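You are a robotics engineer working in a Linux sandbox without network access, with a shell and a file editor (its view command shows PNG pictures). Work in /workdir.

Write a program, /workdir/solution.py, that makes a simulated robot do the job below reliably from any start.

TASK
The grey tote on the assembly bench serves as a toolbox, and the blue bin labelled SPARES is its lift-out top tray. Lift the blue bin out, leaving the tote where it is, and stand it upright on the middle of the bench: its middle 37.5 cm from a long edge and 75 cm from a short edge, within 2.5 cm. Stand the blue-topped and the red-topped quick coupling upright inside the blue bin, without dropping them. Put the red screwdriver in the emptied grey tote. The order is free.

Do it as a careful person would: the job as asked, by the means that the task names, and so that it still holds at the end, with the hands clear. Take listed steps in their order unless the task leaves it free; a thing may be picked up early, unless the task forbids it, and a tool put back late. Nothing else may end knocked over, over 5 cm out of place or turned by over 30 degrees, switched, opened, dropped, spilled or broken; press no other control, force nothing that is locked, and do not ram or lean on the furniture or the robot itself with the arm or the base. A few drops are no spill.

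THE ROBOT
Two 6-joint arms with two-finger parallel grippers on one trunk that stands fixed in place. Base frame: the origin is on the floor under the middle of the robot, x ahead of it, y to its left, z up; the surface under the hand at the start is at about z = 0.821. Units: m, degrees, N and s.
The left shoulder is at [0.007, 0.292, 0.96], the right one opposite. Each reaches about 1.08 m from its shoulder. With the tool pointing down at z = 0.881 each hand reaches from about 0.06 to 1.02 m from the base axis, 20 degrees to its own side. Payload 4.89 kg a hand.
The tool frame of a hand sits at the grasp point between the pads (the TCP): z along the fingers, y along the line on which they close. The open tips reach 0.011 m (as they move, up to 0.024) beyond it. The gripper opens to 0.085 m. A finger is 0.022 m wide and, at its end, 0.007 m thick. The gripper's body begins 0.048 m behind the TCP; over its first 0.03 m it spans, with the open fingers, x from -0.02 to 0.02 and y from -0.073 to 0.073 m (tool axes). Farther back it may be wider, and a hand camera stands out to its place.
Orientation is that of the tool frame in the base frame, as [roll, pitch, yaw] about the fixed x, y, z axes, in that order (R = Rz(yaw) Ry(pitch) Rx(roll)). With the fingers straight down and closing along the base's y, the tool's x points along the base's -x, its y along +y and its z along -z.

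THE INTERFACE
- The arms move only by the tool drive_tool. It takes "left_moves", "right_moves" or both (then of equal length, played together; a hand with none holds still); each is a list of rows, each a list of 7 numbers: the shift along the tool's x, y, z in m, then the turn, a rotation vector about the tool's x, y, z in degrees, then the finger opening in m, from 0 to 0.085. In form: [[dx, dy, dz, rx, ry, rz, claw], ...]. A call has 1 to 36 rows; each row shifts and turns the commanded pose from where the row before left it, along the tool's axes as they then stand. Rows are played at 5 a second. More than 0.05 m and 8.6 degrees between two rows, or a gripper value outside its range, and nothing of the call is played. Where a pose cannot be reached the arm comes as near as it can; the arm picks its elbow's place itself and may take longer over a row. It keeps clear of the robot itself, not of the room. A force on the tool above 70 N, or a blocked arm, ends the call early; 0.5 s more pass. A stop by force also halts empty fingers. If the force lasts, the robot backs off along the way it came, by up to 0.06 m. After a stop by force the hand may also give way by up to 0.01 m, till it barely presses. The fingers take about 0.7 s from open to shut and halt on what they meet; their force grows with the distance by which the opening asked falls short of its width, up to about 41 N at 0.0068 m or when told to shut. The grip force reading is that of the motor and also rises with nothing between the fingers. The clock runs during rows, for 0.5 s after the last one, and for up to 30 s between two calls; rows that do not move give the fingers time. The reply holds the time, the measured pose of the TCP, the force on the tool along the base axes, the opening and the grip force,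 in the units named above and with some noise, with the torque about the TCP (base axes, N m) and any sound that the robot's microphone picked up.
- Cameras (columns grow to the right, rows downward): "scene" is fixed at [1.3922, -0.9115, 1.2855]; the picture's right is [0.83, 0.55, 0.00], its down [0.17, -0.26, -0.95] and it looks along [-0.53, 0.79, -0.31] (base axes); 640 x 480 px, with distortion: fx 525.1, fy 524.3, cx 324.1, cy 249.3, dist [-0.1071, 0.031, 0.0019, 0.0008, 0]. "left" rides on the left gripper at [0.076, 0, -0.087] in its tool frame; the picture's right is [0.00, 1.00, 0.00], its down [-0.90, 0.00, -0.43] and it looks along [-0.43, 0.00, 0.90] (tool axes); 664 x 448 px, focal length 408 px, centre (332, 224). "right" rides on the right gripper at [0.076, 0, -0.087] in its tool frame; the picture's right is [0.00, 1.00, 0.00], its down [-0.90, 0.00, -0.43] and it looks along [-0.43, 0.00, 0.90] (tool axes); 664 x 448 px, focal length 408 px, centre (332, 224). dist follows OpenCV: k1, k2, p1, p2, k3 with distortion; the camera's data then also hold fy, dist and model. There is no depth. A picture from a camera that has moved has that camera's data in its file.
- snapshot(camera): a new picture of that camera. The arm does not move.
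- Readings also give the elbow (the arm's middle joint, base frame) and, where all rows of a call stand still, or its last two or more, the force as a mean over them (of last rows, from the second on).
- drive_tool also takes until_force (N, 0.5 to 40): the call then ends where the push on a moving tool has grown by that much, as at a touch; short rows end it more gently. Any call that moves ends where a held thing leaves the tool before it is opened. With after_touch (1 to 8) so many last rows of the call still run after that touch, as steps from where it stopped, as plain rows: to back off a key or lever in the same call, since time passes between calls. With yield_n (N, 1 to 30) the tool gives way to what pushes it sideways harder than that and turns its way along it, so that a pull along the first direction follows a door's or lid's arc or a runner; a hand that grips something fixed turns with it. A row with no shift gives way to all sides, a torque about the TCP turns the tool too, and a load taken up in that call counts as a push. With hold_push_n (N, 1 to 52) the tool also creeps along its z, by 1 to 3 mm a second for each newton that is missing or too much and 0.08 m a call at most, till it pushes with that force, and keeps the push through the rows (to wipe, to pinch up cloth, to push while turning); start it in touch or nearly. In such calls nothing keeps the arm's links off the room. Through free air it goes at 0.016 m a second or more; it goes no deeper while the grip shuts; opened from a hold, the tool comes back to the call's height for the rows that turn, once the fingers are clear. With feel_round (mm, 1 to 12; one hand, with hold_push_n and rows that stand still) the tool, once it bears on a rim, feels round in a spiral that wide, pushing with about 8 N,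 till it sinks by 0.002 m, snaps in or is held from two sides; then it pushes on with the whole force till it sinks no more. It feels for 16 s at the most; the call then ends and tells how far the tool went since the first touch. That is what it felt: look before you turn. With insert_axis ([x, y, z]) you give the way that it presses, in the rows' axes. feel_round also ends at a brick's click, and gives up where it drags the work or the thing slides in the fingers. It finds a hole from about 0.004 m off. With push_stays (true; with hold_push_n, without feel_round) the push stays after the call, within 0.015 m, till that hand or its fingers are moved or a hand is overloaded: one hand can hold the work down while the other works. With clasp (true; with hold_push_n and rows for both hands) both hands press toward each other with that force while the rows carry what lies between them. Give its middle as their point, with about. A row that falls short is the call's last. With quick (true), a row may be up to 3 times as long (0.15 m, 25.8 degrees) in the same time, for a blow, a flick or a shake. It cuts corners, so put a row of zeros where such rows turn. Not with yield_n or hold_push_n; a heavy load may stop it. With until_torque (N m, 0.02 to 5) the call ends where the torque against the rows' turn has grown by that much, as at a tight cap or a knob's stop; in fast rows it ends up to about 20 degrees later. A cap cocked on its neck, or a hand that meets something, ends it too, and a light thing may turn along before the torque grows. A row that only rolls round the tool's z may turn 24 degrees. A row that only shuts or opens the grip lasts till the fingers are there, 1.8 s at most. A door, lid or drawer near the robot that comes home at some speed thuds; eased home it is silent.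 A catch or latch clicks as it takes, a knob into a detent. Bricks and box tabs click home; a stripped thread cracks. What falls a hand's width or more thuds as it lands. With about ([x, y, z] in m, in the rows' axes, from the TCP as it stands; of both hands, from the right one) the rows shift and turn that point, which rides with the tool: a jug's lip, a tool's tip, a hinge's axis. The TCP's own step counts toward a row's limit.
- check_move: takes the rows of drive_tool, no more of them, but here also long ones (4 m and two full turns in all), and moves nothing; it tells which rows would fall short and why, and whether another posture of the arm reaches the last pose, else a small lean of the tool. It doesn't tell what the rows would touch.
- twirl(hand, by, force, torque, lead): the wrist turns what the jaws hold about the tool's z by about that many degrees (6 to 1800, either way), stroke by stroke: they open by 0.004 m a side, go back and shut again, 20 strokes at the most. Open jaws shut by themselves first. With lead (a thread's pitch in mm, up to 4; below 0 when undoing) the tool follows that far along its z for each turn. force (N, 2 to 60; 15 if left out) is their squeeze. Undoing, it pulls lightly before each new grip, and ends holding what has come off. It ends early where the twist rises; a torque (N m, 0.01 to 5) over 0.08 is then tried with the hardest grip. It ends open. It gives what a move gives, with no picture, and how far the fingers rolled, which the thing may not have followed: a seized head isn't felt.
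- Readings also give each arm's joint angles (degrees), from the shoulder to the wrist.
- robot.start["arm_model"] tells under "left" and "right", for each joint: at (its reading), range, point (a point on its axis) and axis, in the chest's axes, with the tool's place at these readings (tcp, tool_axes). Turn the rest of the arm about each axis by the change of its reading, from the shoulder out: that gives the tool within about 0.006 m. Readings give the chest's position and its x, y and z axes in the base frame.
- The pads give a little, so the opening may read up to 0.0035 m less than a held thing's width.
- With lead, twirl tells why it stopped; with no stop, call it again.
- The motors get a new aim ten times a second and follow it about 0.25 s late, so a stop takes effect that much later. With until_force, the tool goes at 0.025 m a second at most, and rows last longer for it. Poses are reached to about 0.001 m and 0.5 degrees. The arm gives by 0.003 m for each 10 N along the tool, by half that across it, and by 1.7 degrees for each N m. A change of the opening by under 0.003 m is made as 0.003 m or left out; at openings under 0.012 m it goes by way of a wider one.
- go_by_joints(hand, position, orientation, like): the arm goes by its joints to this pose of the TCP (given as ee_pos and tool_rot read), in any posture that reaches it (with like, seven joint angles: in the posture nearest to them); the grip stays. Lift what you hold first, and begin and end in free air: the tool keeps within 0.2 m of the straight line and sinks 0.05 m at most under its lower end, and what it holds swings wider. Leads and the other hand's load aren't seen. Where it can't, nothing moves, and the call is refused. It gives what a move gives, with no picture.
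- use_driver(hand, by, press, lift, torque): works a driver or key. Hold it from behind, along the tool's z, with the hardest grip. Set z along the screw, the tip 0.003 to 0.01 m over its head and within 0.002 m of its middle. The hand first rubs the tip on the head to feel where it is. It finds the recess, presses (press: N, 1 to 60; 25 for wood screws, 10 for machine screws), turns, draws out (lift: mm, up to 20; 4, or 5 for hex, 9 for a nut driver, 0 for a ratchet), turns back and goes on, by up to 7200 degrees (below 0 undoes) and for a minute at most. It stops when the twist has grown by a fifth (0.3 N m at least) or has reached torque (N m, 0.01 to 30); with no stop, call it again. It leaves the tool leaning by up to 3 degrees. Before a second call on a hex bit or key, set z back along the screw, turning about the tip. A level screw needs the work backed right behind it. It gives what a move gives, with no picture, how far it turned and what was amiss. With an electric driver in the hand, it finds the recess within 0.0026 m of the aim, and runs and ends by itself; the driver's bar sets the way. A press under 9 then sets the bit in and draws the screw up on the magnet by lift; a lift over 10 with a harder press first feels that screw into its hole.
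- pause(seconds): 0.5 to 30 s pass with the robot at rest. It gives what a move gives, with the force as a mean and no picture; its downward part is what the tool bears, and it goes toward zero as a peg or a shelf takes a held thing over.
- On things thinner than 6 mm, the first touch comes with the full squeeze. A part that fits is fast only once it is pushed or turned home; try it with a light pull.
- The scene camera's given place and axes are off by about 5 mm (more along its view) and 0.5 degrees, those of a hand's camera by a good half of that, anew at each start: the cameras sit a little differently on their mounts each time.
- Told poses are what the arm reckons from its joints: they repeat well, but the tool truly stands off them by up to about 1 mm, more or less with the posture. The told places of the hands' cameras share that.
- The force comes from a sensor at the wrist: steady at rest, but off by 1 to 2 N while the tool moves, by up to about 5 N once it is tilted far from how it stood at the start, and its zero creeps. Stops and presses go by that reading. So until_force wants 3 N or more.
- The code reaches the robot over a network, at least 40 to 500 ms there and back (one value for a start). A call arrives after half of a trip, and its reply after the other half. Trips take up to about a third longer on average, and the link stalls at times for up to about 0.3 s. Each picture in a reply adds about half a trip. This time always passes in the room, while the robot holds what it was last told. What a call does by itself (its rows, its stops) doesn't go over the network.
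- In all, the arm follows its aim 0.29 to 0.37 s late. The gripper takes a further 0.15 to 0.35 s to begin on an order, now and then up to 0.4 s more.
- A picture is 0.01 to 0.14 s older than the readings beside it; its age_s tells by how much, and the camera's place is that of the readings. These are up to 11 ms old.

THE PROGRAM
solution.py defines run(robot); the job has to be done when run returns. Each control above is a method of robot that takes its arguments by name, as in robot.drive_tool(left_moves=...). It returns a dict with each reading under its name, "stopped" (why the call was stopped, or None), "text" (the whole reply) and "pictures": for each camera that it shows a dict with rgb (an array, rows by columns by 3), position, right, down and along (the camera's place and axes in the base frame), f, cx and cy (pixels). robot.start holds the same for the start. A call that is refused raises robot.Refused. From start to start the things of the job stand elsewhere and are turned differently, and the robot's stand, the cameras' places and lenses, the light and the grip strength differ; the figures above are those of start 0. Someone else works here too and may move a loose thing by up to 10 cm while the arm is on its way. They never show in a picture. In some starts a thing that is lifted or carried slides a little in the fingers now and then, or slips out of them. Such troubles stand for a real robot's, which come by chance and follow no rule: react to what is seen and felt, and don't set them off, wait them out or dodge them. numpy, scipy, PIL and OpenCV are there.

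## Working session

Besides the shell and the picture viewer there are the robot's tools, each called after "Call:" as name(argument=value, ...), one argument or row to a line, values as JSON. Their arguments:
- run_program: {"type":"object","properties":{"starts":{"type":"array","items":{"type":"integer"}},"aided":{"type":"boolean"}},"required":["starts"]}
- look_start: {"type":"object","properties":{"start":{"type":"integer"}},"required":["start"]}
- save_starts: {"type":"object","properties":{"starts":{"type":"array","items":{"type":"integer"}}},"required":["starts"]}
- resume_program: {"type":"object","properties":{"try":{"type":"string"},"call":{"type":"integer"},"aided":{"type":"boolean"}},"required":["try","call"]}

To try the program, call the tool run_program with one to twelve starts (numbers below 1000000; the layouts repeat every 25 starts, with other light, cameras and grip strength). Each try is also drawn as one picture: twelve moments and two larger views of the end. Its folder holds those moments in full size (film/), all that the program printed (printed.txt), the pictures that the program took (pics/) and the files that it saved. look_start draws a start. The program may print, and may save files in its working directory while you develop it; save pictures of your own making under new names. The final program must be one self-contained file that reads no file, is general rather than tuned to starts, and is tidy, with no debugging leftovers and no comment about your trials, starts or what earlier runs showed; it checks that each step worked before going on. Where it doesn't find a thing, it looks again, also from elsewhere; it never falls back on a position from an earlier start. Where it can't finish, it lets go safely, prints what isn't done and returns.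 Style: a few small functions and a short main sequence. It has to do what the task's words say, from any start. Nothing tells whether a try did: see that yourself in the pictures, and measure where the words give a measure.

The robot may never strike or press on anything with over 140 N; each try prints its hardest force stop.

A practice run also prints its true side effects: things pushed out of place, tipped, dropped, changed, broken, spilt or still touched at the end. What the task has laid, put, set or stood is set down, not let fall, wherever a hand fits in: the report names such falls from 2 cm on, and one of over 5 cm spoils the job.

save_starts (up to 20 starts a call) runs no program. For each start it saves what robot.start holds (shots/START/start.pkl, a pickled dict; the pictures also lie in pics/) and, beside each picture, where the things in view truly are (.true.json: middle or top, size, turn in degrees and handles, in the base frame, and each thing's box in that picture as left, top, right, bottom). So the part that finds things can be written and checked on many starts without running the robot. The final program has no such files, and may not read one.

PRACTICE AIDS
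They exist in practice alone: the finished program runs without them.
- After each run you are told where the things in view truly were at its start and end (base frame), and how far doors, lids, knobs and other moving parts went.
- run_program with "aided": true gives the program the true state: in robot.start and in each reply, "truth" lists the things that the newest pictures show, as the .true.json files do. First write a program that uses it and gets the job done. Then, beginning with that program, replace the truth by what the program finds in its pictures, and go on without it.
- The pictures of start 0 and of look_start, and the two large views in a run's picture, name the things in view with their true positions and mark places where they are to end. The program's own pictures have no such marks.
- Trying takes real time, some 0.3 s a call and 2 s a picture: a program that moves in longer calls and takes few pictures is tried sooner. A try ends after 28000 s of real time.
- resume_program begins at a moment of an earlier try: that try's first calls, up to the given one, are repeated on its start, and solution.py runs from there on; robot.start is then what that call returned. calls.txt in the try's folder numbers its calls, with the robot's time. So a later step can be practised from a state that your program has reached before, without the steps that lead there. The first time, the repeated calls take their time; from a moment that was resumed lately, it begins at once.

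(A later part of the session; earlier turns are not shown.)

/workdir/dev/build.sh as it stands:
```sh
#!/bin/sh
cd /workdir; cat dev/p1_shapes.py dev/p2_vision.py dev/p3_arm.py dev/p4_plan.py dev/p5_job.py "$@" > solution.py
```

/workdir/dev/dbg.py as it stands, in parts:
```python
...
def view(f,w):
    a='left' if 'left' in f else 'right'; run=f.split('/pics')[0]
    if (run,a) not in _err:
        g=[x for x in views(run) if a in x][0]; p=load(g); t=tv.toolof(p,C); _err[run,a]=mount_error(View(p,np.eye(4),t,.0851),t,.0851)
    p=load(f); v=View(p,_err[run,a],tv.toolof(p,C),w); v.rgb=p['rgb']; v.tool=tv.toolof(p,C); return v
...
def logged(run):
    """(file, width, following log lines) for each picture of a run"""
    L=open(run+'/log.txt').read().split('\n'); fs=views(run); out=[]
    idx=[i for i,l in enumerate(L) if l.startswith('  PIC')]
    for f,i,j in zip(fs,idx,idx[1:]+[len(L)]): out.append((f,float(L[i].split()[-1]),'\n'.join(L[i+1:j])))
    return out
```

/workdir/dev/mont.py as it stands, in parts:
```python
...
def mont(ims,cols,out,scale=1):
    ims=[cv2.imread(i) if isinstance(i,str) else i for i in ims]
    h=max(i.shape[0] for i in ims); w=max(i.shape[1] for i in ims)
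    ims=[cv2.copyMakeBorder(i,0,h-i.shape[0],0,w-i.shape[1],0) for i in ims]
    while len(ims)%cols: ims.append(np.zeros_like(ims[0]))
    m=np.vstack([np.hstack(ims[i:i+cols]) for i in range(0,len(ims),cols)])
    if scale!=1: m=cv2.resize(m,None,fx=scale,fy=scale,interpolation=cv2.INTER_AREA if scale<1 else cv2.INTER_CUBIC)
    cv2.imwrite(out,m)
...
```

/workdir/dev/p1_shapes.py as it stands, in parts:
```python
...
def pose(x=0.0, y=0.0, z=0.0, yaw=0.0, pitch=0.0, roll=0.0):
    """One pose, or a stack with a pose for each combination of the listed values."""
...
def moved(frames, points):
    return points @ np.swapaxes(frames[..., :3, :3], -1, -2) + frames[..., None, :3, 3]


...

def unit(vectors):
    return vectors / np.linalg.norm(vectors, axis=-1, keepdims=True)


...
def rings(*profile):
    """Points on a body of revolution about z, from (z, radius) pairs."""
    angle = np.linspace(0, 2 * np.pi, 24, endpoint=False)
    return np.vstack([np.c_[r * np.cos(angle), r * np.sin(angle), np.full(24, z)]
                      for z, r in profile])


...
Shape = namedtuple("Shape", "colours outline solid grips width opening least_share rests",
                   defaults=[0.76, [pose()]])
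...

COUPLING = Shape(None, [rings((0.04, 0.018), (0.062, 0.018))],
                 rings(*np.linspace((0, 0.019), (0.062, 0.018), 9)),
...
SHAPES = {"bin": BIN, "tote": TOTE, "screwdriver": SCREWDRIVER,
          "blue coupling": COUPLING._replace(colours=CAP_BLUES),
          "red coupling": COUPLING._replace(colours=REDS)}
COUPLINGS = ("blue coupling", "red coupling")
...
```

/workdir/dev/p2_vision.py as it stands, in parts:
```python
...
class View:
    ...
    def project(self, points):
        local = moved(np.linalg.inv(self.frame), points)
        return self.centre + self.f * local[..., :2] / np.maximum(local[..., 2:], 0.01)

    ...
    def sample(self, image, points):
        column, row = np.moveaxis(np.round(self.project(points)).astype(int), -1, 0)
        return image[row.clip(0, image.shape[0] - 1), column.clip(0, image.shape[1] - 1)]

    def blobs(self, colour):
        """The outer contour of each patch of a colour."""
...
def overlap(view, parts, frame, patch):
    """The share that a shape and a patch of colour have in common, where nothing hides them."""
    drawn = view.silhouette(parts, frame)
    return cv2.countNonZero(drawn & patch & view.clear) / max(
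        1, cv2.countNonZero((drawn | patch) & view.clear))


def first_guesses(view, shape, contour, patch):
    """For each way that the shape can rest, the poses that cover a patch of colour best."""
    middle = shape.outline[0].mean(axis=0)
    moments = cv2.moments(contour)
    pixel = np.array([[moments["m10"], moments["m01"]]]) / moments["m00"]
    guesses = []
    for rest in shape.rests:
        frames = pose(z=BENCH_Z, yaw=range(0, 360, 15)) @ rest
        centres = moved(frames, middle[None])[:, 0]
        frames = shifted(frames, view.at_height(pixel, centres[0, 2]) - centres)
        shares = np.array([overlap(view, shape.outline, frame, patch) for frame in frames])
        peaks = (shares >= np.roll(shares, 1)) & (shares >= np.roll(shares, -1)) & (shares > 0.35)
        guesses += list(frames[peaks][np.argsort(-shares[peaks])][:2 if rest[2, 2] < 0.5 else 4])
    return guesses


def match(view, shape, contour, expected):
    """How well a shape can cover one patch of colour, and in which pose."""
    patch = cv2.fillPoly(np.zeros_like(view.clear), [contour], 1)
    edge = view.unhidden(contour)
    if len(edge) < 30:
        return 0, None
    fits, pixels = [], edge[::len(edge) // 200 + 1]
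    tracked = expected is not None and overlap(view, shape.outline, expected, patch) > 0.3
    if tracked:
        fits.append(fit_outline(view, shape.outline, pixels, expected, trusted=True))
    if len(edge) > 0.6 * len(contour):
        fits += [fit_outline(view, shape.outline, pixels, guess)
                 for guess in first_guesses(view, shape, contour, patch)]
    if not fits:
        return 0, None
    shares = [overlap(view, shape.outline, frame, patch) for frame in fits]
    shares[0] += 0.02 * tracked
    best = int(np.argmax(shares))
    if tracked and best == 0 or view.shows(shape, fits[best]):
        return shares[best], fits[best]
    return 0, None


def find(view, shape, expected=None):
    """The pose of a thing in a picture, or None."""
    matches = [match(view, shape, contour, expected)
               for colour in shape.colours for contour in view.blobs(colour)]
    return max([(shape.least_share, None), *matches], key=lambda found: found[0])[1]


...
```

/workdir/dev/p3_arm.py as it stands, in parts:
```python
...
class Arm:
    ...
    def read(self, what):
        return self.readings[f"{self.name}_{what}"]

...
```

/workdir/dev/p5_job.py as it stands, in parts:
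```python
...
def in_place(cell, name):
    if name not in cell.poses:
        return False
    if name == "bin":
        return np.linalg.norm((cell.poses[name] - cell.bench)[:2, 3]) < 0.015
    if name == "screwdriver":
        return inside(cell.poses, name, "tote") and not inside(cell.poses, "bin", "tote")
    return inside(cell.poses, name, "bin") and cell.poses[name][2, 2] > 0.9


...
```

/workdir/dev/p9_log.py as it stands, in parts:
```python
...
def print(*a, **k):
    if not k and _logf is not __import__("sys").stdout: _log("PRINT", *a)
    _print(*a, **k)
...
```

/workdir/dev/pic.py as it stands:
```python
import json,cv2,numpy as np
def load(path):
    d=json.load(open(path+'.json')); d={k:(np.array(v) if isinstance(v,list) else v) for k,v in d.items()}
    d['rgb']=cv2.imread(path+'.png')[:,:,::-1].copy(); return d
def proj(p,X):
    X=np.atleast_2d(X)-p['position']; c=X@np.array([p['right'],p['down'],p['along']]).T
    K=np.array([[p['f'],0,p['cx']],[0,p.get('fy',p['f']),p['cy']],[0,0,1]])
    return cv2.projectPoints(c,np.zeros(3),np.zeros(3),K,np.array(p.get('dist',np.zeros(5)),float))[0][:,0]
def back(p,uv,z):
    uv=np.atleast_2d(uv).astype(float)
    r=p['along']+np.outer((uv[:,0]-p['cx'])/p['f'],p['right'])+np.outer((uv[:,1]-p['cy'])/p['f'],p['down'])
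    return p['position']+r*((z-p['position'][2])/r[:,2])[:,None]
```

```bash
cd /workdir; cut -c1-260 runs/013_start1/log.txt
```

```text
  t1.9 r rows6 [ 419.8 -500.  1250.8] rpy[ 179.7    0.1 -180. ] w85.1 F[0.3 0.3 0.5]   
  t3.8 l rows6 [ 579.4  419.7 1301.2] rpy[-179.8    0.  -180. ] w85.1 F[-0.7 -0.5 -0.6]   
  PIC 1 left w 0.0851
BENCH None
  t5.7 l rows5 [ 420.1  500.5 1249.3] rpy[180.    0.2 180. ] w85.1 F[ 0.1 -0.1  0.2]   
  t7.8 r rows6 [ 580.4 -310.  1298.1] rpy[-179.8   -0.2 -180. ] w85.1 F[0.5 0.  0. ]   
  PIC 2 right w 0.0851
BENCH [974.6   3.7 822. ] rpy[ 0.   0.  -0.2]
  LOOK(None) 1.2s blue coupling [787.9 373.4 822. ] 1; red coupling [855.6  -2.4 841. ] 132 LYING; screwdriver [737.2  76.1 822. ] -94
  LOOK(None) 1.3s bin [ 886.7 -292.3  825. ] -0; red coupling [787.8  40.9 841. ] 48 LYING; screwdriver [736.5  76.  822. ] -95
  t13.9 r rows13 [ 883.6 -316.4 1127.8] rpy[180.  -24.8  80.1] w85.1 F[ 0.1  0.  -1.3]   
  PIC 3 right w 0.0851
  LOOK(tote) 0.6s bin [ 883.9 -293.5  825. ] -0; tote [ 882.7 -295.6  822. ] -0
CHOOSE screwdriver 0.8s left score 35.9 hand [741.1 125.8 849. ] rpy[180.    0.   84.7] roll -82 -> [735.2 204.4 822. ] rpy[  0.    0.  -90.2] roll -87
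CHOOSE blue coupling 0.4s left score 36.0 hand [787.9 373.4 887. ] rpy[180.    0.  141.2] roll -46 -> [775.5 304.3 822. ] rpy[  0.    0.  134.8] roll -47
CHOOSE red coupling 0.2s left score 28.5 hand [827.6  88.4 850.7] rpy[-167.9  -34.4 -138.5] roll 45 -> [775.4 254.3 822. ] rpy[   0.     0.  -135.2] roll 47
  t18.5 r rows1 [ 880.6 -312.5 1131.2] rpy[179.9 -24.8  80.2] w85.1 F[ 0.1 -0.9 -0.8]   
  PIC 4 right w 0.0851
  LOOK(bin) 0.5s bin [ 883.4 -293.4  825. ] -0
CHOOSE bin 0.1s right score 31.8 hand [ 812.9 -295.7  922.3] rpy[180.  -30.   89.8] roll -79 -> [974.6   3.7 822. ] rpy[  0.    0.  -28.2] roll -137
  t21.1 r rows3 [ 812.7 -294.9 1062.2] rpy[179.8 -30.3  89.6] w35.5 F[-0.7 -0.3 -1.1]   
  t25.4 r rows2 [ 813.1 -295.3  972.1] rpy[-179.6  -30.1   89.9] w35.5 F[-0.3 -1.  -0.9] UF  
  PIC 5 right w 0.0355
  LOOK(bin) 0.3s bin [ 883.2 -293.5  825. ] -0
  t28.6 r rows2 [ 812.5 -295.8  922.6] rpy[179.9 -29.8  89.8] w35.5 F[-0.4 -0.8 -0.3] UF  
  PIC 6 right w 0.0355
  LOOK(bin) 0.5s bin [ 882.9 -293.5  825. ] 0
  t31.0 r rows3 [ 812.6 -295.8  922.6] rpy[179.9 -29.8  89.8] w2.9 F[ 0.  -0.7 -0.2]   
  t34.2 r rows12 [ 812.4 -296.2 1061.7] rpy[179.9 -29.9  89.7] w2.9 F[-0.7  0.  -3.1]   
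  PIC 7 right w 0.0029
  INHAND bin iou 1.00>1.00 shift [-2.3  3.7] turn -2.0 torque [ 6.  6. -1.]
  LOOK(None) 0.0s 
  t37.4 r rows12 [ 907.2   33.6 1061.5] rpy[-179.9  -30.4   61.6] w2.9 F[ 0.3 -1.1 -1.8]   
  PIC 8 right w 0.0029
  INHAND bin iou 0.99>1.00 shift [-2.5  4. ] turn -2.0 torque [15. 16.  9.]
  LOOK(bin) 0.2s 
  t38.7 r rows1 [ 907.6   33.7 1058.7] rpy[179.9 -30.   62.2] w2.9 F[ 0.6 -0.9 -3.6]   
  t43.9 r rows3 [910.9  34.9 944.4] rpy[-179.9  -30.    61.6] w2.9 F[ 0.7 -0.2 -2.9] UF  
  PIC 9 right w 0.0029
  INHAND bin iou 0.99>1.00 shift [-3.2  5.1] turn -2.7 torque [11. 17.  9.]
  LOOK(None) 0.1s 
  t46.9 r rows13 [911.8  34.7 919.6] rpy[180.  -29.9  61.7] w2.9 F[ 0.5 -0.8 -2.8] UF stopped in row 11 (right hand): the force on the tool changed by as mu 
  t48.6 r rows3 [911.9  34.7 919.7] rpy[180.  -29.9  61.7] w16.8 F[-0.1 -0.5 -1.4]   
  t51.6 r rows11 [ 907.5   33.7 1059.1] rpy[180.  -29.8  62.2] w16.8 F[ 0.3  0.2 -1.9]   
  t53.5 r rows3 [ 933.   -45.7 1120.3] rpy[180.  -35.4  49.9] w85.1 F[ 1.2  0.1 -1.5]   
  PIC 10 right w 0.0851
  LOOK(bin) 0.8s bin [975.7   4.2 822. ] -28
  t57.2 r rows6 [ 865.6 -304.4 1128.2] rpy[179.8 -24.8  29.9] w85.1 F[ 0.6 -0.9 -0.4]   
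  PIC 11 right w 0.0851
  LOOK(tote) 0.3s tote [ 882.8 -294.3  822. ] -0
  t63.0 r rows19 [ 420.8 -501.5 1250.3] rpy[179.7  -0.1 180. ] w85.1 F[ 0.  -0.8  0.1]   
  t66.3 l rows13 [ 733.1   56.2 1125.9] rpy[-179.7  -25.1   79.9] w85.1 F[-0.4  1.   0. ]   
  PIC 12 left w 0.0851
  LOOK(screwdriver) 0.7s red coupling [804.4  52.8 822. ] -0; screwdriver [738.3  72.2 822. ] -96
CHOOSE screwdriver 0.2s right score 35.2 hand [743.1 119.7 850.5] rpy[-180.    10.   -95.8] roll 57 -> [ 882.8 -304.3  825. ] rpy[   0.     0.  -165.1] roll 16
  t70.5 l rows13 [ 419.7  500.4 1248.8] rpy[-179.7    0.2 -180. ] w85.1 F[-0.5 -0.5 -0.5]   
  t74.8 r rows18 [ 722.7   84.6 1125.5] rpy[179.8 -25.2 -40. ] w85.1 F[1.4 0.  0.5]   
  PIC 13 right w 0.0851
  LOOK(screwdriver) 0.6s red coupling [800.6  54.7 822. ] -0; screwdriver [734.2  72.6 822. ] -96
CHOOSE screwdriver 0.1s right score 35.2 hand [739.1 120.1 850.5] rpy[180.   10.  -95.9] roll 57 -> [ 882.8 -304.3  825. ] rpy[   0.     0.  -165.1] roll 16
  t78.1 r rows9 [738.  120.1 990.7] rpy[179.9  10.1 -95.9] w60.5 F[0.  0.5 0.1]   
  t82.4 r rows3 [740.1 119.9 900.2] rpy[179.9  10.3 -95.8] w60.5 F[-0.2  0.3  0.3] UF  
  PIC 14 right w 0.0605
  LOOK(screwdriver) 1.5s red coupling [800.2  55.5 822. ] -0; screwdriver [734.9  73.8 822. ] -96
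  t86.7 r rows2 [739.6 120.9 850.8] rpy[-179.8    9.9  -95.8] w60.5 F[ 0.4 -0.3  0.2] UF  
  PIC 15 right w 0.0605
  LOOK(screwdriver) 0.7s screwdriver [734.9  73.7 822. ] -96
  t89.4 r rows3 [739.5 120.8 850.9] rpy[-179.9    9.8  -95.8] w32.0 F[-0.1 -0.5  0.1]   
  t92.5 r rows12 [739.8 122.1 990.6] rpy[-179.9    9.8  -95.8] w32.0 F[ 0.3 -0.2 -1.2]   
  PIC 16 right w 0.0320
  INHAND screwdriver iou 0.91>0.94 shift [-1.8  4.5] turn -1.8 torque [2. 4. 0.]
  LOOK(None) 0.4s 
  t97.0 r rows16 [ 928.5 -292.2  991.8] rpy[ 179.8    9.9 -165.4] w32.0 F[-0.1  0.6 -1.7]   
  PIC 17 right w 0.0320
  INHAND screwdriver iou 0.95>0.96 shift [-1.1  2.4] turn 0.0 torque [-11.  -3.  -3.]
  LOOK(bin) 0.5s bin [977.4   7.7 822. ] -28
  t98.6 r rows1 [ 928.4 -291.9  993.8] rpy[ 179.9   10.  -165. ] w32.0 F[ 0.1  0.  -1.6]   
  t103.9 r rows4 [ 929.4 -292.3  878.5] rpy[-179.9   10.  -165.2] w32.0 F[ 0.2  0.  -1.1] UF  
  PIC 18 right w 0.0320
  INHAND screwdriver iou 0.96>0.97 shift [-1.   2.4] turn -0.6 torque [1. 3. 2.]
  LOOK(None) 0.0s 
  t107.0 r rows14 [ 929.  -292.2  854. ] rpy[-179.9    9.9 -165.2] w32.0 F[ 0.3 -0.8  1.1] UF stopped in row 12 (right hand): the force on the tool changed by as mu 
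  t108.9 r rows3 [ 929.  -292.2  854.1] rpy[-179.9   10.  -165.2] w45.6 F[ 0.1 -1.3  0.5]   
  t112.0 r rows12 [ 928.3 -292.2  993.6] rpy[-179.9   10.  -165.2] w45.6 F[ 0.5 -0.3 -0.8]   
  t115.3 r rows13 [ 876.5 -286.6 1130.2] rpy[179.9 -24.8 -69.7] w85.1 F[0.3 0.5 0.5]   
  PIC 19 right w 0.0851
  LOOK(screwdriver) 0.3s screwdriver [ 881.3 -304.1  825. ] -165
  t119.4 r rows15 [ 419.2 -499.3 1248.9] rpy[179.8   0.4 179.8] w85.1 F[0.1 0.2 0. ]   
  t123.0 l rows10 [ 797.   356.2 1126.7] rpy[-179.7  -25.1  119.8] w85.1 F[ 0.2  0.7 -0.4]   
  PIC 20 left w 0.0851
  LOOK(blue coupling) 0.9s blue coupling [788.2 370.6 822. ] 1
CHOOSE blue coupling 2.1s left score 19.6 hand [784.2 372.  886.1] rpy[180.  -25.  -18.8] roll 153 -> [975.6  25.7 825. ] rpy[  0.    0.  -27.9] roll 167
  t133.7 l rows30 [ 785.3  371.2 1026.1] rpy[-179.7  -24.9  -19.2] w70.4 F[-2.   0.6  0.7]   
  t138.0 l rows3 [783.7 371.4 936. ] rpy[180.  -25.1 -18.7] w70.4 F[-2.3  1.   0.8] UF  
  PIC 21 left w 0.0704
  LOOK(blue coupling) 0.7s 
PRINT Trouble: the blue coupling is not where it was.
  t141.9 l rows12 [ 783.8  371.7 1075.6] rpy[180.  -25.1 -18.7] w70.4 F[-2.   1.2 -0.2]   
  t146.8 l rows21 [ 579.8  419.8 1299.5] rpy[-179.9    0.  -180. ] w85.1 F[-0.2 -0.3 -0.6]   
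  PIC 22 left w 0.0851
  LOOK(None) 1.0s blue coupling [819.8 459.8 822. ] 1; red coupling [788.4  72.8 841. ] -48 LYING
  t149.6 l rows5 [ 419.7  499.7 1249.6] rpy[-179.8    0.2 -180. ] w85.1 F[-0.5  0.1  0. ]   
  t151.5 r rows6 [ 579.1 -308.7 1299. ] rpy[-179.8   -0.3  179.9] w85.1 F[ 0.1 -0.6 -0.7]   
  PIC 23 right w 0.0851
  LOOK(None) 0.9s red coupling [788.2  42.  841. ] 48 LYING; screwdriver [ 881.6 -303.   825. ] -165
  t155.8 r rows13 [ 880.1 -312.9 1127.9] rpy[-179.9  -25.2   80.1] w85.1 F[ 0.2 -0.8 -0.8]   
  PIC 24 right w 0.0851
  LOOK(tote) 0.6s screwdriver [ 882.3 -305.4  825. ] -165; tote [ 883.5 -294.6  822. ] 0
  t158.6 r rows7 [ 935.4  -41.4 1118.4] rpy[179.8 -34.9  50.3] w85.1 F[ 1.3 -0.6 -0.8]   
  PIC 25 right w 0.0851
  LOOK(bin) 0.2s bin [976.    5.1 822. ] -28
  t163.0 r rows17 [ 420.8 -499.5 1250.1] rpy[179.8   0.3 179.8] w85.1 F[ 0.5  0.5 -1.1]   
  t165.9 l rows10 [ 826.6  442.9 1126.7] rpy[-179.8  -25.5  110.3] w85.1 F[ 0.   0.6 -0.5]   
  PIC 26 left w 0.0851
  LOOK(blue coupling) 0.9s blue coupling [818.9 457.1 822. ] 1
CHOOSE blue coupling 1.5s left score 19.7 hand [814.7 457.7 886.1] rpy[180.  -25.   -9.2] roll 156 -> [974.3  23.  825. ] rpy[  0.    0.  -28.3] roll 167
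  t175.5 l rows32 [ 815.2  457.8 1026.3] rpy[179.9 -25.2  -9.3] w70.4 F[-1.6  0.7  0.9]   
  t179.8 l rows3 [814.7 457.6 936.1] rpy[179.9 -25.2  -9.5] w70.4 F[-1.9  0.9  0.6] UF  
  PIC 27 left w 0.0704
  LOOK(blue coupling) 0.8s blue coupling [816.3 456.5 822. ] 1
  t183.4 l rows2 [811.7 457.5 886.5] rpy[-179.6  -24.9   -9.2] w70.4 F[-2.1  1.1  1.3] UF  
  PIC 28 left w 0.0704
  LOOK(blue coupling) 0.8s blue coupling [816.8 456.8 822. ] 1
  t186.2 l rows3 [811.8 457.6 886.9] rpy[-179.7  -24.8   -9.1] w37.1 F[-2.   1.1  3.4]   
  t189.1 l rows11 [ 811.7  457.5 1025.3] rpy[179.7 -24.9  -9.4] w37.1 F[-1.7  0.9 -1.3]   
  PIC 29 left w 0.0371
  INHAND blue coupling iou 0.93>0.96 shift [-1.5  3.2] turn -1.0 torque [-11. -24.  -6.]
  LOOK(None) 0.0s 
  t193.0 l rows15 [ 950.4   30.5 1028.2] rpy[-179.5  -25.1  -28.3] w37.1 F[-2.   1.3 -1.1]   
  PIC 30 left w 0.0371
  INHAND blue coupling iou 0.88>0.96 shift [0.8 1.9] turn 0.5 torque [-17. -27.  -2.]
  LOOK(bin) 0.1s bin [974.5   4.9 822. ] -29
  t194.2 l rows1 [ 949.4   29.8 1029. ] rpy[180.  -24.8 -28.6] w37.1 F[-1.4  0.4 -1.7]   
  t199.6 l rows4 [969.4  25.  914.3] rpy[179.7 -25.1 -28.5] w37.1 F[-1.   0.9 -1. ] UF  
  PIC 31 left w 0.0371
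  INHAND blue coupling iou 0.61>0.61 shift [-1.4  0.2] turn 0.2 torque [ -9. -13.  -1.]
  LOOK(None) 0.1s 
  t202.8 l rows13 [969.   24.4 889.5] rpy[179.8 -25.4 -28.5] w37.1 F[-1.9  0.5  0.8] UF stopped in row 12 (left hand): the force on the tool changed by as muc 
  t204.5 l rows3 [969.   24.3 889.6] rpy[-179.9  -25.   -28.7] w50.4 F[-2.   0.6  0.6]   
  t207.7 l rows12 [ 948.1   31.  1029.4] rpy[-179.9  -25.   -28.2] w50.4 F[-1.9  1.1  0.5]   
  t209.2 l rows4 [ 932.6   71.7 1122.8] rpy[179.6 -35.  -50. ] w85.1 F[-2.1  1.2 -0.4]   
  PIC 32 left w 0.0851
  LOOK(blue coupling) 1.6s bin [974.4   5.9 822. ] -28; blue coupling [971.3  21.5 825. ] -29; red coupling [800.2  55.3 822. ] 2; screwdriver [ 878.9 -304.7  825. ] -164
  t212.4 l rows4 [ 786.9   71.2 1126.4] rpy[-179.8  -25.4  -50.1] w85.1 F[-1.5  0.9 -0.2]   
  PIC 33 left w 0.0851
  LOOK(red coupling) 1.2s bin [976.1   2.9 822. ] -29; blue coupling [972.6  20.1 825. ] -29; red coupling [800.3  55.1 822. ] 2
CHOOSE red coupling 6.4s right score 25.4 hand [798.5  49.7 885.2] rpy[180.  -35.   71.9] roll -129 -> [949.8 -45.4 825. ] rpy[ 0.   0.  61.4] roll -132
  t224.3 l rows17 [ 419.7  497.4 1254. ] rpy[179.9  -0.2 180. ] w85.1 F[ 0.  -0.4  0.2]   
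  t229.2 r rows21 [ 780.9   61.9 1124.3] rpy[179.4 -24.9 -19.8] w85.1 F[ 0.9 -0.4 -0.2]   
  PIC 34 right w 0.0851
  LOOK(red coupling) 2.0s blue coupling [972.3  19.5 825. ] -29; red coupling [800.2  54.5 822. ] 2
CHOOSE red coupling 3.7s right score 25.5 hand [796.8  54.3 886.4] rpy[180.  -20.    1.9] roll 157 -> [958.6 -50.2 825. ] rpy[0.  0.  1.4] roll 167
  t236.5 r rows3 [ 797.3   53.7 1024.9] rpy[-179.8  -20.     2. ] w70.4 F[ 0.3 -0.3  0.7]   
  t240.7 r rows2 [797.3  54.2 936.7] rpy[-179.8  -20.     2. ] w70.4 F[0.8 0.1 0.3] UF  
  PIC 35 right w 0.0704
  LOOK(red coupling) 1.0s red coupling [800.3  54.7 822. ] 2
  t244.6 r rows2 [796.5  54.6 886.8] rpy[179.9 -20.1   1.7] w70.4 F[0.5 0.  0.3] UF  
  PIC 36 right w 0.0704
  LOOK(red coupling) 1.1s red coupling [800.8  54.7 822. ] 2
  t247.7 r rows3 [796.6  54.6 887.1] rpy[179.9 -20.1   1.7] w36.5 F[ 1.1 -0.2  0.5]   
  t250.6 r rows11 [ 796.7   55.2 1025.9] rpy[179.9 -20.1   1.7] w36.5 F[ 0.7  0.5 -2.3]   
  PIC 37 right w 0.0365
  INHAND red coupling iou 0.92>0.97 shift [-2.6  3.8] turn -1.5 torque [-6.  6. -4.]
  LOOK(None) 0.0s 
  t252.7 r rows6 [ 930.8  -56.9 1029.5] rpy[180.  -20.1   1.7] w36.5 F[ 0.4 -0.1 -1.1]   
  PIC 38 right w 0.0365
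  INHAND red coupling iou 0.88>0.96 shift [-4.3  6.4] turn -2.6 torque [-2.  7.  1.]
  LOOK(bin) 1.3s bin [974.7   3.3 822. ] -30; blue coupling [971.4  21.1 825. ] -29
  t255.2 r rows1 [ 929.7  -55.7 1029.1] rpy[179.7 -19.6   0.3] w36.5 F[ 0.7 -0.5 -1.7]   
  t260.6 r rows4 [952.7 -49.  914.4] rpy[-179.8  -20.3    0.1] w36.5 F[ 1.  -0.2 -1. ] UF  
  PIC 39 right w 0.0365
  INHAND red coupling iou 0.90>0.96 shift [-4.2  5.7] turn -2.3 torque [ 2. 18.  4.]
  LOOK(None) 0.8s blue coupling [971.5  21.  825. ] -28
  t264.5 r rows14 [952.7 -49.6 890. ] rpy[179.9 -19.9   0.2] w36.5 F[0.7 0.1 1. ] UF stopped in row 12 (right hand): the force on the tool changed by as mu 
  t266.2 r rows3 [952.7 -49.6 890. ] rpy[179.9 -19.9   0.2] w50.4 F[0.9 0.  0.4]   
  t269.3 r rows12 [ 929.9  -56.5 1029.1] rpy[179.9 -20.    0.2] w50.4 F[0.6 0.2 0.1]   
  t270.6 r rows3 [ 914.1  -42.2 1128.1] rpy[-179.5  -29.9  -10.2] w85.1 F[ 0.8 -0.5 -0.5]   
  PIC 40 right w 0.0851
  LOOK(red coupling) 2.1s bin [974.9   4.3 822. ] -28; blue coupling [972.   21.1 825. ] -28; red coupling [956.3 -50.  825. ] 0; screwdriver [ 880.1 -305.2  825. ] -165
  t277.9 r rows22 [ 420.9 -500.7 1252.3] rpy[-179.9    0.1 -180. ] w85.1 F[-0.2 -0.3  0.5]   
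  t279.6 l rows5 [ 580.2  419.5 1299.6] rpy[ 179.6   -0.3 -179.9] w85.1 F[-0.5  0.1 -0.5]   
  PIC 41 left w 0.0851
  LOOK(None) 0.4s 
  t281.8 l rows5 [ 420.2  500.7 1248.8] rpy[-179.8    0.4 -179.9] w85.1 F[-0.1 -0.3 -0.1]   
  t284.6 r rows6 [ 579.3 -310.3 1299.7] rpy[180.   0. 180.] w85.1 F[0.  0.  0.6]   
  PIC 42 right w 0.0851
  LOOK(None) 0.5s screwdriver [ 880.7 -304.   825. ] -165
  t289.4 r rows13 [ 879.8 -313.2 1127.2] rpy[-179.7  -25.1   79.9] w85.1 F[ 0.1 -0.8 -1.2]   
  PIC 43 right w 0.0851
  LOOK(tote) 0.6s screwdriver [ 882.  -305.3  825. ] -165; tote [ 882.8 -294.5  822. ] 0
  t292.2 r rows7 [ 933.9  -44.5 1119.8] rpy[179.7 -34.9  50.4] w85.1 F[ 1.  -1.1 -1. ]   
  PIC 44 right w 0.0851
  LOOK(bin) 1.5s bin [975.8   4.4 822. ] -28; blue coupling [972.6  20.5 825. ] -28; red coupling [957.  -50.3 825. ] 0
  t298.1 r rows17 [ 417.5 -497.7 1249.5] rpy[179.8   0.  179.6] w85.1 F[0.2 0.2 0.6]   
PRINT The job is done.
```

View /workdir/runs/013_start1/film.png

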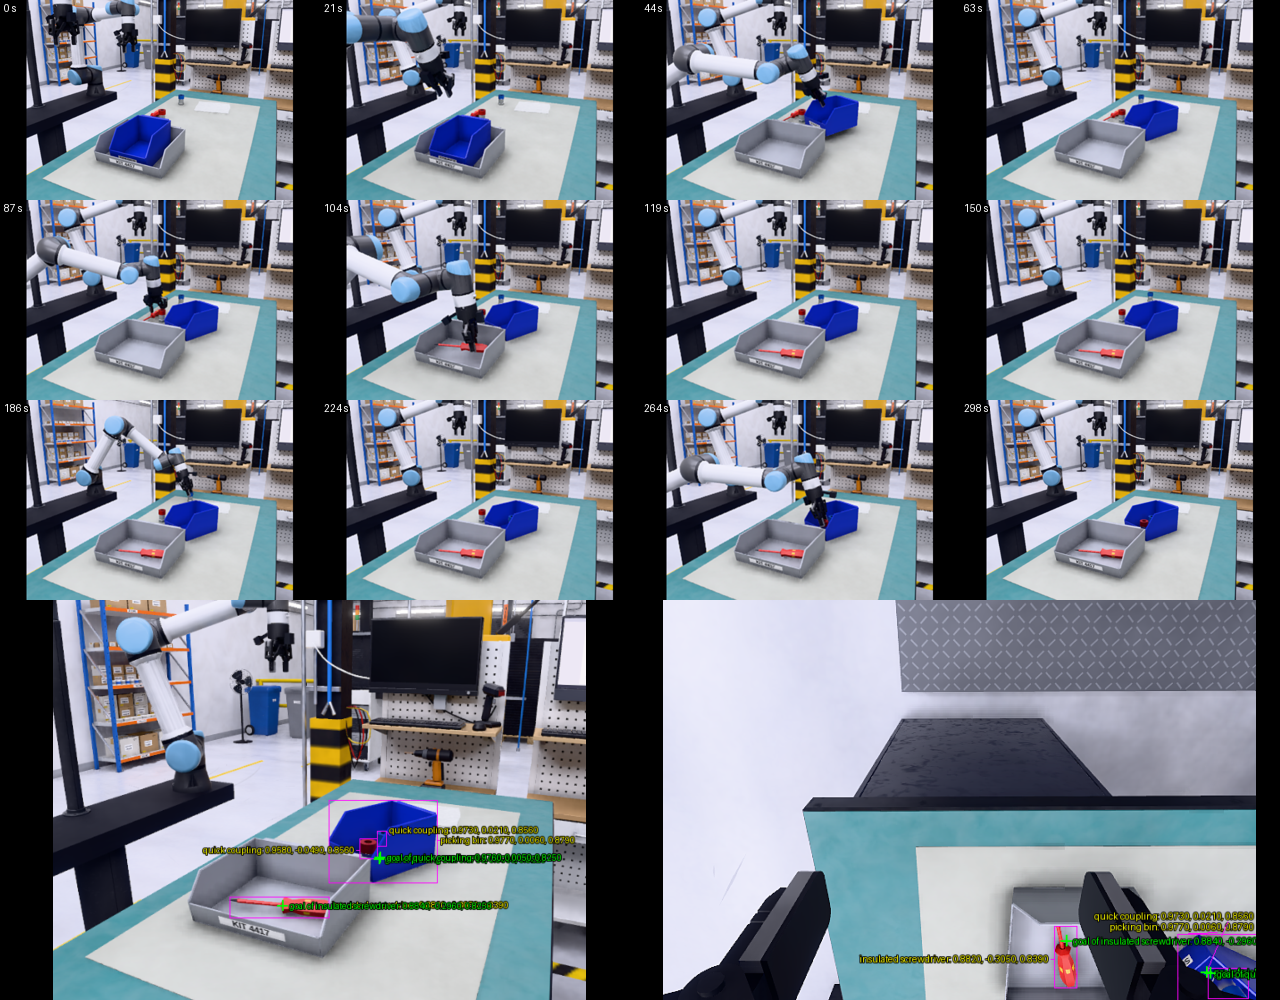

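```bash
cd /workdir; cat dev/dbg.py; cat dev/mont.py; ls runs/013_start1/pics | head -20; cat dev/t16.py
```

```text
import sys; sys.path.insert(0,'dev')
import tv,glob,pickle,re
from pic import load
from mont import mont
exec(open('solution.py').read())
def views(run):
    s=int(run.split('start')[-1])%25
    fs=sorted(f[:-4] for f in glob.glob(f'{run}/pics/*.png') if '000_' not in f and 'scene' not in f); return fs
_err={}
def view(f,w):
    a='left' if 'left' in f else 'right'; run=f.split('/pics')[0]
    if (run,a) not in _err:
        g=[x for x in views(run) if a in x][0]; p=load(g); t=tv.toolof(p,C); _err[run,a]=mount_error(View(p,np.eye(4),t,.0851),t,.0851)
    p=load(f); v=View(p,_err[run,a],tv.toolof(p,C),w); v.rgb=p['rgb']; v.tool=tv.toolof(p,C); return v
C=np.mean([tv.cam_in_tool(s,a) for s in range(15) for a in('left','right')],axis=0)
def draw(v,shape=None,frames=(),k=0):
    im=(255*(v.rgb[:,:,::-1]/255.)**.7).astype(np.uint8).copy()
    cv2.drawContours(im,cv2.findContours(v.clear.copy(),cv2.RETR_LIST,cv2.CHAIN_APPROX_NONE)[0],-1,(255,0,255),1)
    if shape is not None:
        for c in v.blobs(shape.colours[k]):
            e=v.unhidden(c); im[e[:,1],e[:,0]]=(0,255,0)
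        for f,col in zip(frames,((0,255,255),(0,0,0),(255,255,255))):
            if f is not None: cv2.drawContours(im,cv2.findContours(v.silhouette(shape.outline,f),cv2.RETR_LIST,cv2.CHAIN_APPROX_NONE)[0],-1,col,1)
    return im
fmt=_fmt if "_fmt" in globals() else None
def logged(run):
    """(file, width, following log lines) for each picture of a run"""
    L=open(run+'/log.txt').read().split('\n'); fs=views(run); out=[]
    idx=[i for i,l in enumerate(L) if l.startswith('  PIC')]
    for f,i,j in zip(fs,idx,idx[1:]+[len(L)]): out.append((f,float(L[i].split()[-1]),'\n'.join(L[i+1:j])))
    return out
import sys,cv2,numpy as np
def mont(ims,cols,out,scale=1):
    ims=[cv2.imread(i) if isinstance(i,str) else i for i in ims]
    h=max(i.shape[0] for i in ims); w=max(i.shape[1] for i in ims)
    ims=[cv2.copyMakeBorder(i,0,h-i.shape[0],0,w-i.shape[1],0) for i in ims]
    while len(ims)%cols: ims.append(np.zeros_like(ims[0]))
    m=np.vstack([np.hstack(ims[i:i+cols]) for i in range(0,len(ims),cols)])
    if scale!=1: m=cv2.resize(m,None,fx=scale,fy=scale,interpolation=cv2.INTER_AREA if scale<1 else cv2.INTER_CUBIC)
    cv2.imwrite(out,m)
if __name__=='__main__':
    mont(sys.argv[4:],int(sys.argv[1]),sys.argv[3],float(sys.argv[2]))
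000_left.json
000_left.png
000_right.json
000_right.png
000_scene.json
000_scene.png
003_left.json
003_left.png
007_right.json
007_right.png
010_right.json
010_right.png
012_right.json
012_right.png
016_right.json
016_right.png
019_right.json
019_right.png
023_right.json
023_right.png
from dbg import *
from multiprocessing import Pool
def poses_in(run):
    """start and end pose of each thing, from the log"""
    P={}
    for l in open(run+'/log.txt'):
        if 'LOOK(' in l:
            for m in re.finditer(r'(blue coupling|red coupling|screwdriver|bin|tote) \[([^\]]*)\] (-?\d+)',l.split(')',1)[1]):
                P.setdefault(m[1],[]).append(pose(*np.array(m[2].split(),float)/1000,float(m[3])))
    return P
def job(run):
    P=poses_in(run); out=[]
    for n,(f,w,t) in enumerate(logged(run)):
        if 'INHAND' in t or 'not in the hand' in t: continue
        v=view(f,w)
        for name in LOOSE:
            sh=SHAPES[name]; res=[]
            for col in sh.colours:
                g=find(v,sh._replace(colours=[col]))
                if g is None: res.append(None); continue
                share=max(overlap(v,sh.outline,g,cv2.fillPoly(np.zeros_like(v.clear),[c],1)) for c in v.blobs(col))
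                d=min(np.linalg.norm((g-p)[:2,3]) for p in P[name]); iv=v.sample(v.clear,moved(g,np.vstack(sh.outline))).mean()
                res.append((share,d*1000,iv))
            if any(res): out.append((name,run[5:],n+1,res))
    return out
if __name__=='__main__':
    with Pool() as p: R=sum(p.map(job,sys.argv[2:]),[])
    pickle.dump(R,open('/tmp/R.pkl','wb'))
    for name in LOOSE:
        rs=[r for r in R if r[0]==name]; best=[max(x for x in r[3] if x) for r in rs]
        print(name,len(rs),'share pct',np.percentile([b[0] for b in best],[0,5,25,50]).round(2)*100,'per colour found',[sum(r[3][k] is not None for r in rs) for k in range(len(rs[0][3]))],'won',np.bincount([r[3].index(b) for r,b in zip(rs,best)]))
        for r,b in zip(rs,best):
            if b[1]>6 or b[0]<.8: print('   ',r[1],r[2],'share %.2f d %.0f inview %.2f'%b)
```

```bash
cd /workdir; cat > dev/t22.py <<'EOF'
from dbg import *
# crops of couplings in empty-handed views
ims=[]
for run in ['runs/013_start1','runs/013_start2','runs/013_start3','runs/013_start9']:
    L=logged(run)
    k=0
    for f,w,t in L:
        if 'INHAND' in t: continue
        v=view(f,w)
        for name in COUPLINGS:
            g=find(v,SHAPES[name]._replace(rests=[pose()]))
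            if g is None: continue
            c=v.project(moved(g,np.array([[0,0,.035]])))[0]
            d=np.linalg.norm(v.frame[:3,3]-g[:3,3]); r=int(408*.06/d)
            im=cv2.getRectSubPix(v.rgb[:,:,::-1].copy(),(2*r,2*r),tuple(map(float,c)))
            if k<10: ims.append(cv2.resize(im,(150,150),interpolation=cv2.INTER_CUBIC))
            k+=1
mont(ims,10,'/tmp/m.png')
EOF
cd /workdir; python3 dev/t22.py --offline >/dev/null
```

```text
(no output)
```

View /tmp/m.png

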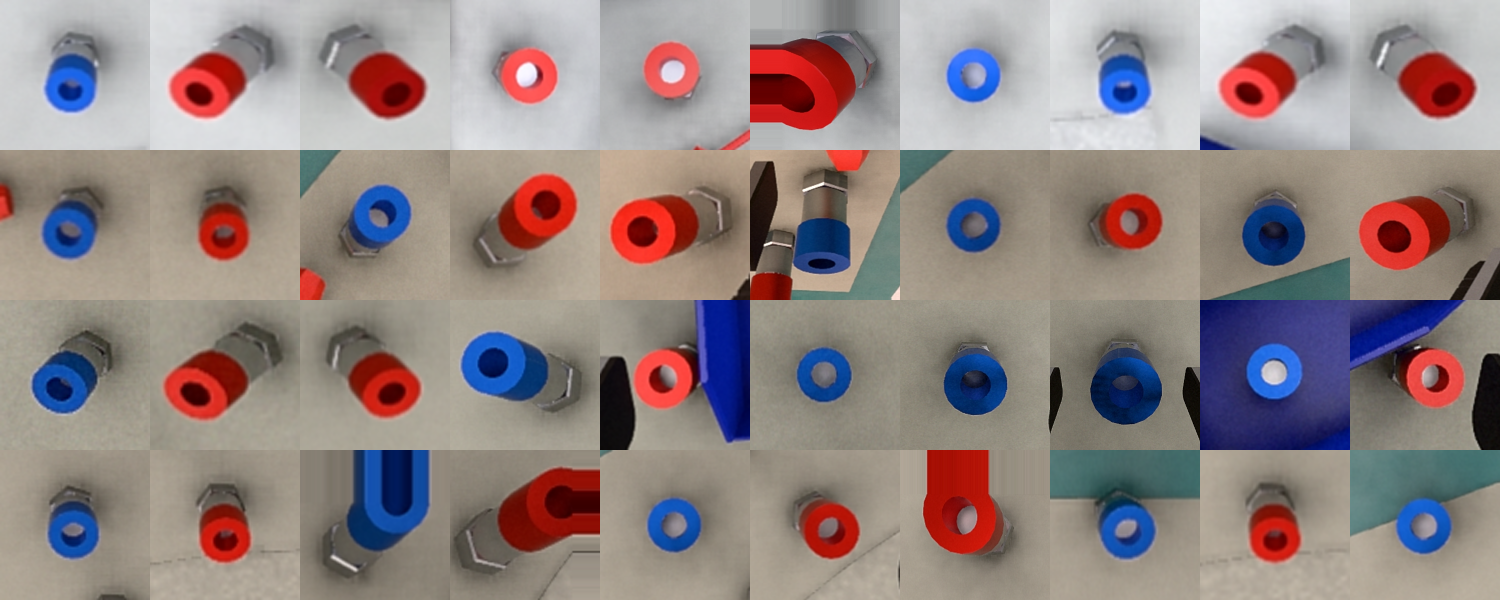

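```bash
cd /workdir; python3 - <<'EOF'
import re
p='dev/p2_vision.py'; s=open(p).read()
s=s.replace('''    shares = [overlap(view, shape.outline, frame, patch) for frame in fits]
    shares[0] += 0.02 * tracked
''','''    shares = [overlap(view, shape.outline, frame, patch) - 0.05 * lying(frame) for frame in fits]
    shares[0] += 0.02 * tracked
''')
s=s.replace("[:2 if rest[2, 2] < 0.5 else 4])","[:4])")
s=s.replace('''def find(view, shape, expected=None):
    """The pose of a thing in a picture, or None."""
    matches = [match(view, shape, contour, expected)
               for colour in shape.colours for contour in view.blobs(colour)]
    return max([(shape.least_share, None), *matches], key=lambda found: found[0])[1]
''','''def foot_first(view, frame):
    """A lying coupling's cap fits either way round; its steel foot stands out from the ground."""
    both = np.array([frame, frame @ pose(z=0.102, pitch=180)])
    foot, *grounds = [view.sample(view.brightness, moved(both, FOOT + (0, side, 0)))
                      for side in (0, -0.035, 0.035)]
    return both[np.abs(foot - np.array(grounds)).min(axis=0).mean(axis=1).argmax()]


def find(view, shape, expected=None):
    """The pose of a thing in a picture, or None."""
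    matches = [match(view, shape, contour, expected)
               for colour in shape.colours for contour in view.blobs(colour)]
    frame = max([(shape.least_share, None), *matches], key=lambda found: found[0])[1]
    return foot_first(view, frame) if frame is not None and lying(frame) else frame
''')
open(p,'w').write(s)
p='dev/p1_shapes.py'; s=open(p).read()
s=s.replace('''def unit(vectors):''','''def lying(frame):
    return frame[2, 2] < 0.9


def unit(vectors):''')
s=s.replace('''COUPLING = Shape(None''','''FOOT = rings(*np.linspace((0.001, 0.015), (0.03, 0.012), 8))
COUPLING = Shape(None''')
open(p,'w').write(s)
p='dev/p5_job.py'; s=open(p).read()
s=s.replace('and cell.poses[name][2, 2] > 0.9','and not lying(cell.poses[name])')
s=s.replace('[:150]','[:240]')
open(p,'w').write(s)
EOF
dev/build.sh dev/p9_log.py; cat > dev/t23.py <<'EOF'
from dbg import *
from multiprocessing import Pool
def job(run):
    out=[]
    for n,(f,w,t) in enumerate(logged(run)):
        if 'INHAND' in t: continue
        v=view(f,w)
        for name in COUPLINGS:
            a=find(v,SHAPES[name]._replace(rests=[pose()],least_share=.3)); b=find(v,SHAPES[name]._replace(rests=SHAPES[name].rests[1:],least_share=.3))
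            sh=lambda g: 0 if g is None else max(overlap(v,COUPLING.outline,g,cv2.fillPoly(np.zeros_like(v.clear),[c],1)) for col in SHAPES[name].colours for c in v.blobs(col))
            sa,sb=sh(a),sh(b)
            if sb>.76 and sb>sa-.0: out.append((run[5:],n+1,name,round(sa,2),round(sb,2)))
    return out
if __name__=='__main__':
    with Pool() as p: R=sum(p.map(job,sys.argv[2:]),[])
    for r in R: print(r)
EOF
nproc; time python3 dev/t23.py --offline runs/013_start* runs/012_start*
```

```text
2
('013_start1', 1, 'red coupling', 0.9, 0.94)
('013_start1', 2, 'red coupling', 0.89, 0.96)
('013_start1', 22, 'red coupling', 0.91, 0.95)
('013_start1', 23, 'red coupling', 0.91, 0.94)
('013_start1', 33, 'blue coupling', 0.9, 0.91)
('013_start2', 34, 'red coupling', 0.85, 0.87)
('013_start3', 34, 'red coupling', 0.91, 0.91)
('013_start9', 23, 'red coupling', 0.63, 0.78)
('013_start9', 41, 'red coupling', 0.61, 0.8)
('012_start10', 53, 'blue coupling', 0.93, 0.94)
('012_start10', 64, 'blue coupling', 0.92, 0.94)
('012_start10', 64, 'red coupling', 0.89, 0.96)
('012_start11', 1, 'blue coupling', 0.84, 0.88)
('012_start11', 4, 'blue coupling', 0.85, 0.87)
('012_start11', 7, 'blue coupling', 0.85, 0.88)
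('012_start12', 1, 'blue coupling', 0.89, 0.93)
('012_start12', 33, 'red coupling', 0.75, 0.83)
('012_start13', 1, 'blue coupling', 0.9, 0.92)
('012_start14', 1, 'blue coupling', 0.84, 0.93)
('012_start14', 2, 'blue coupling', 0.86, 0.94)
('012_start14', 4, 'blue coupling', 0.89, 0.89)
('012_start14', 4, 'red coupling', 0.87, 0.95)
('012_start14', 40, 'red coupling', 0.84, 0.89)
('012_start7', 3, 'blue coupling', 0.39, 0.8)
('012_start7', 33, 'red coupling', 0.8, 0.88)
('012_start8', 34, 'blue coupling', 0.93, 0.96)
real	2m42.647s
user	4m40.561s
sys	0m2.947s
```

```bash
cd /workdir; sed -i 's/- 0.05 \* lying(frame)/- 0.1 * lying(frame)/' dev/p2_vision.py; dev/build.sh dev/p9_log.py
```

```text
(no output)
```

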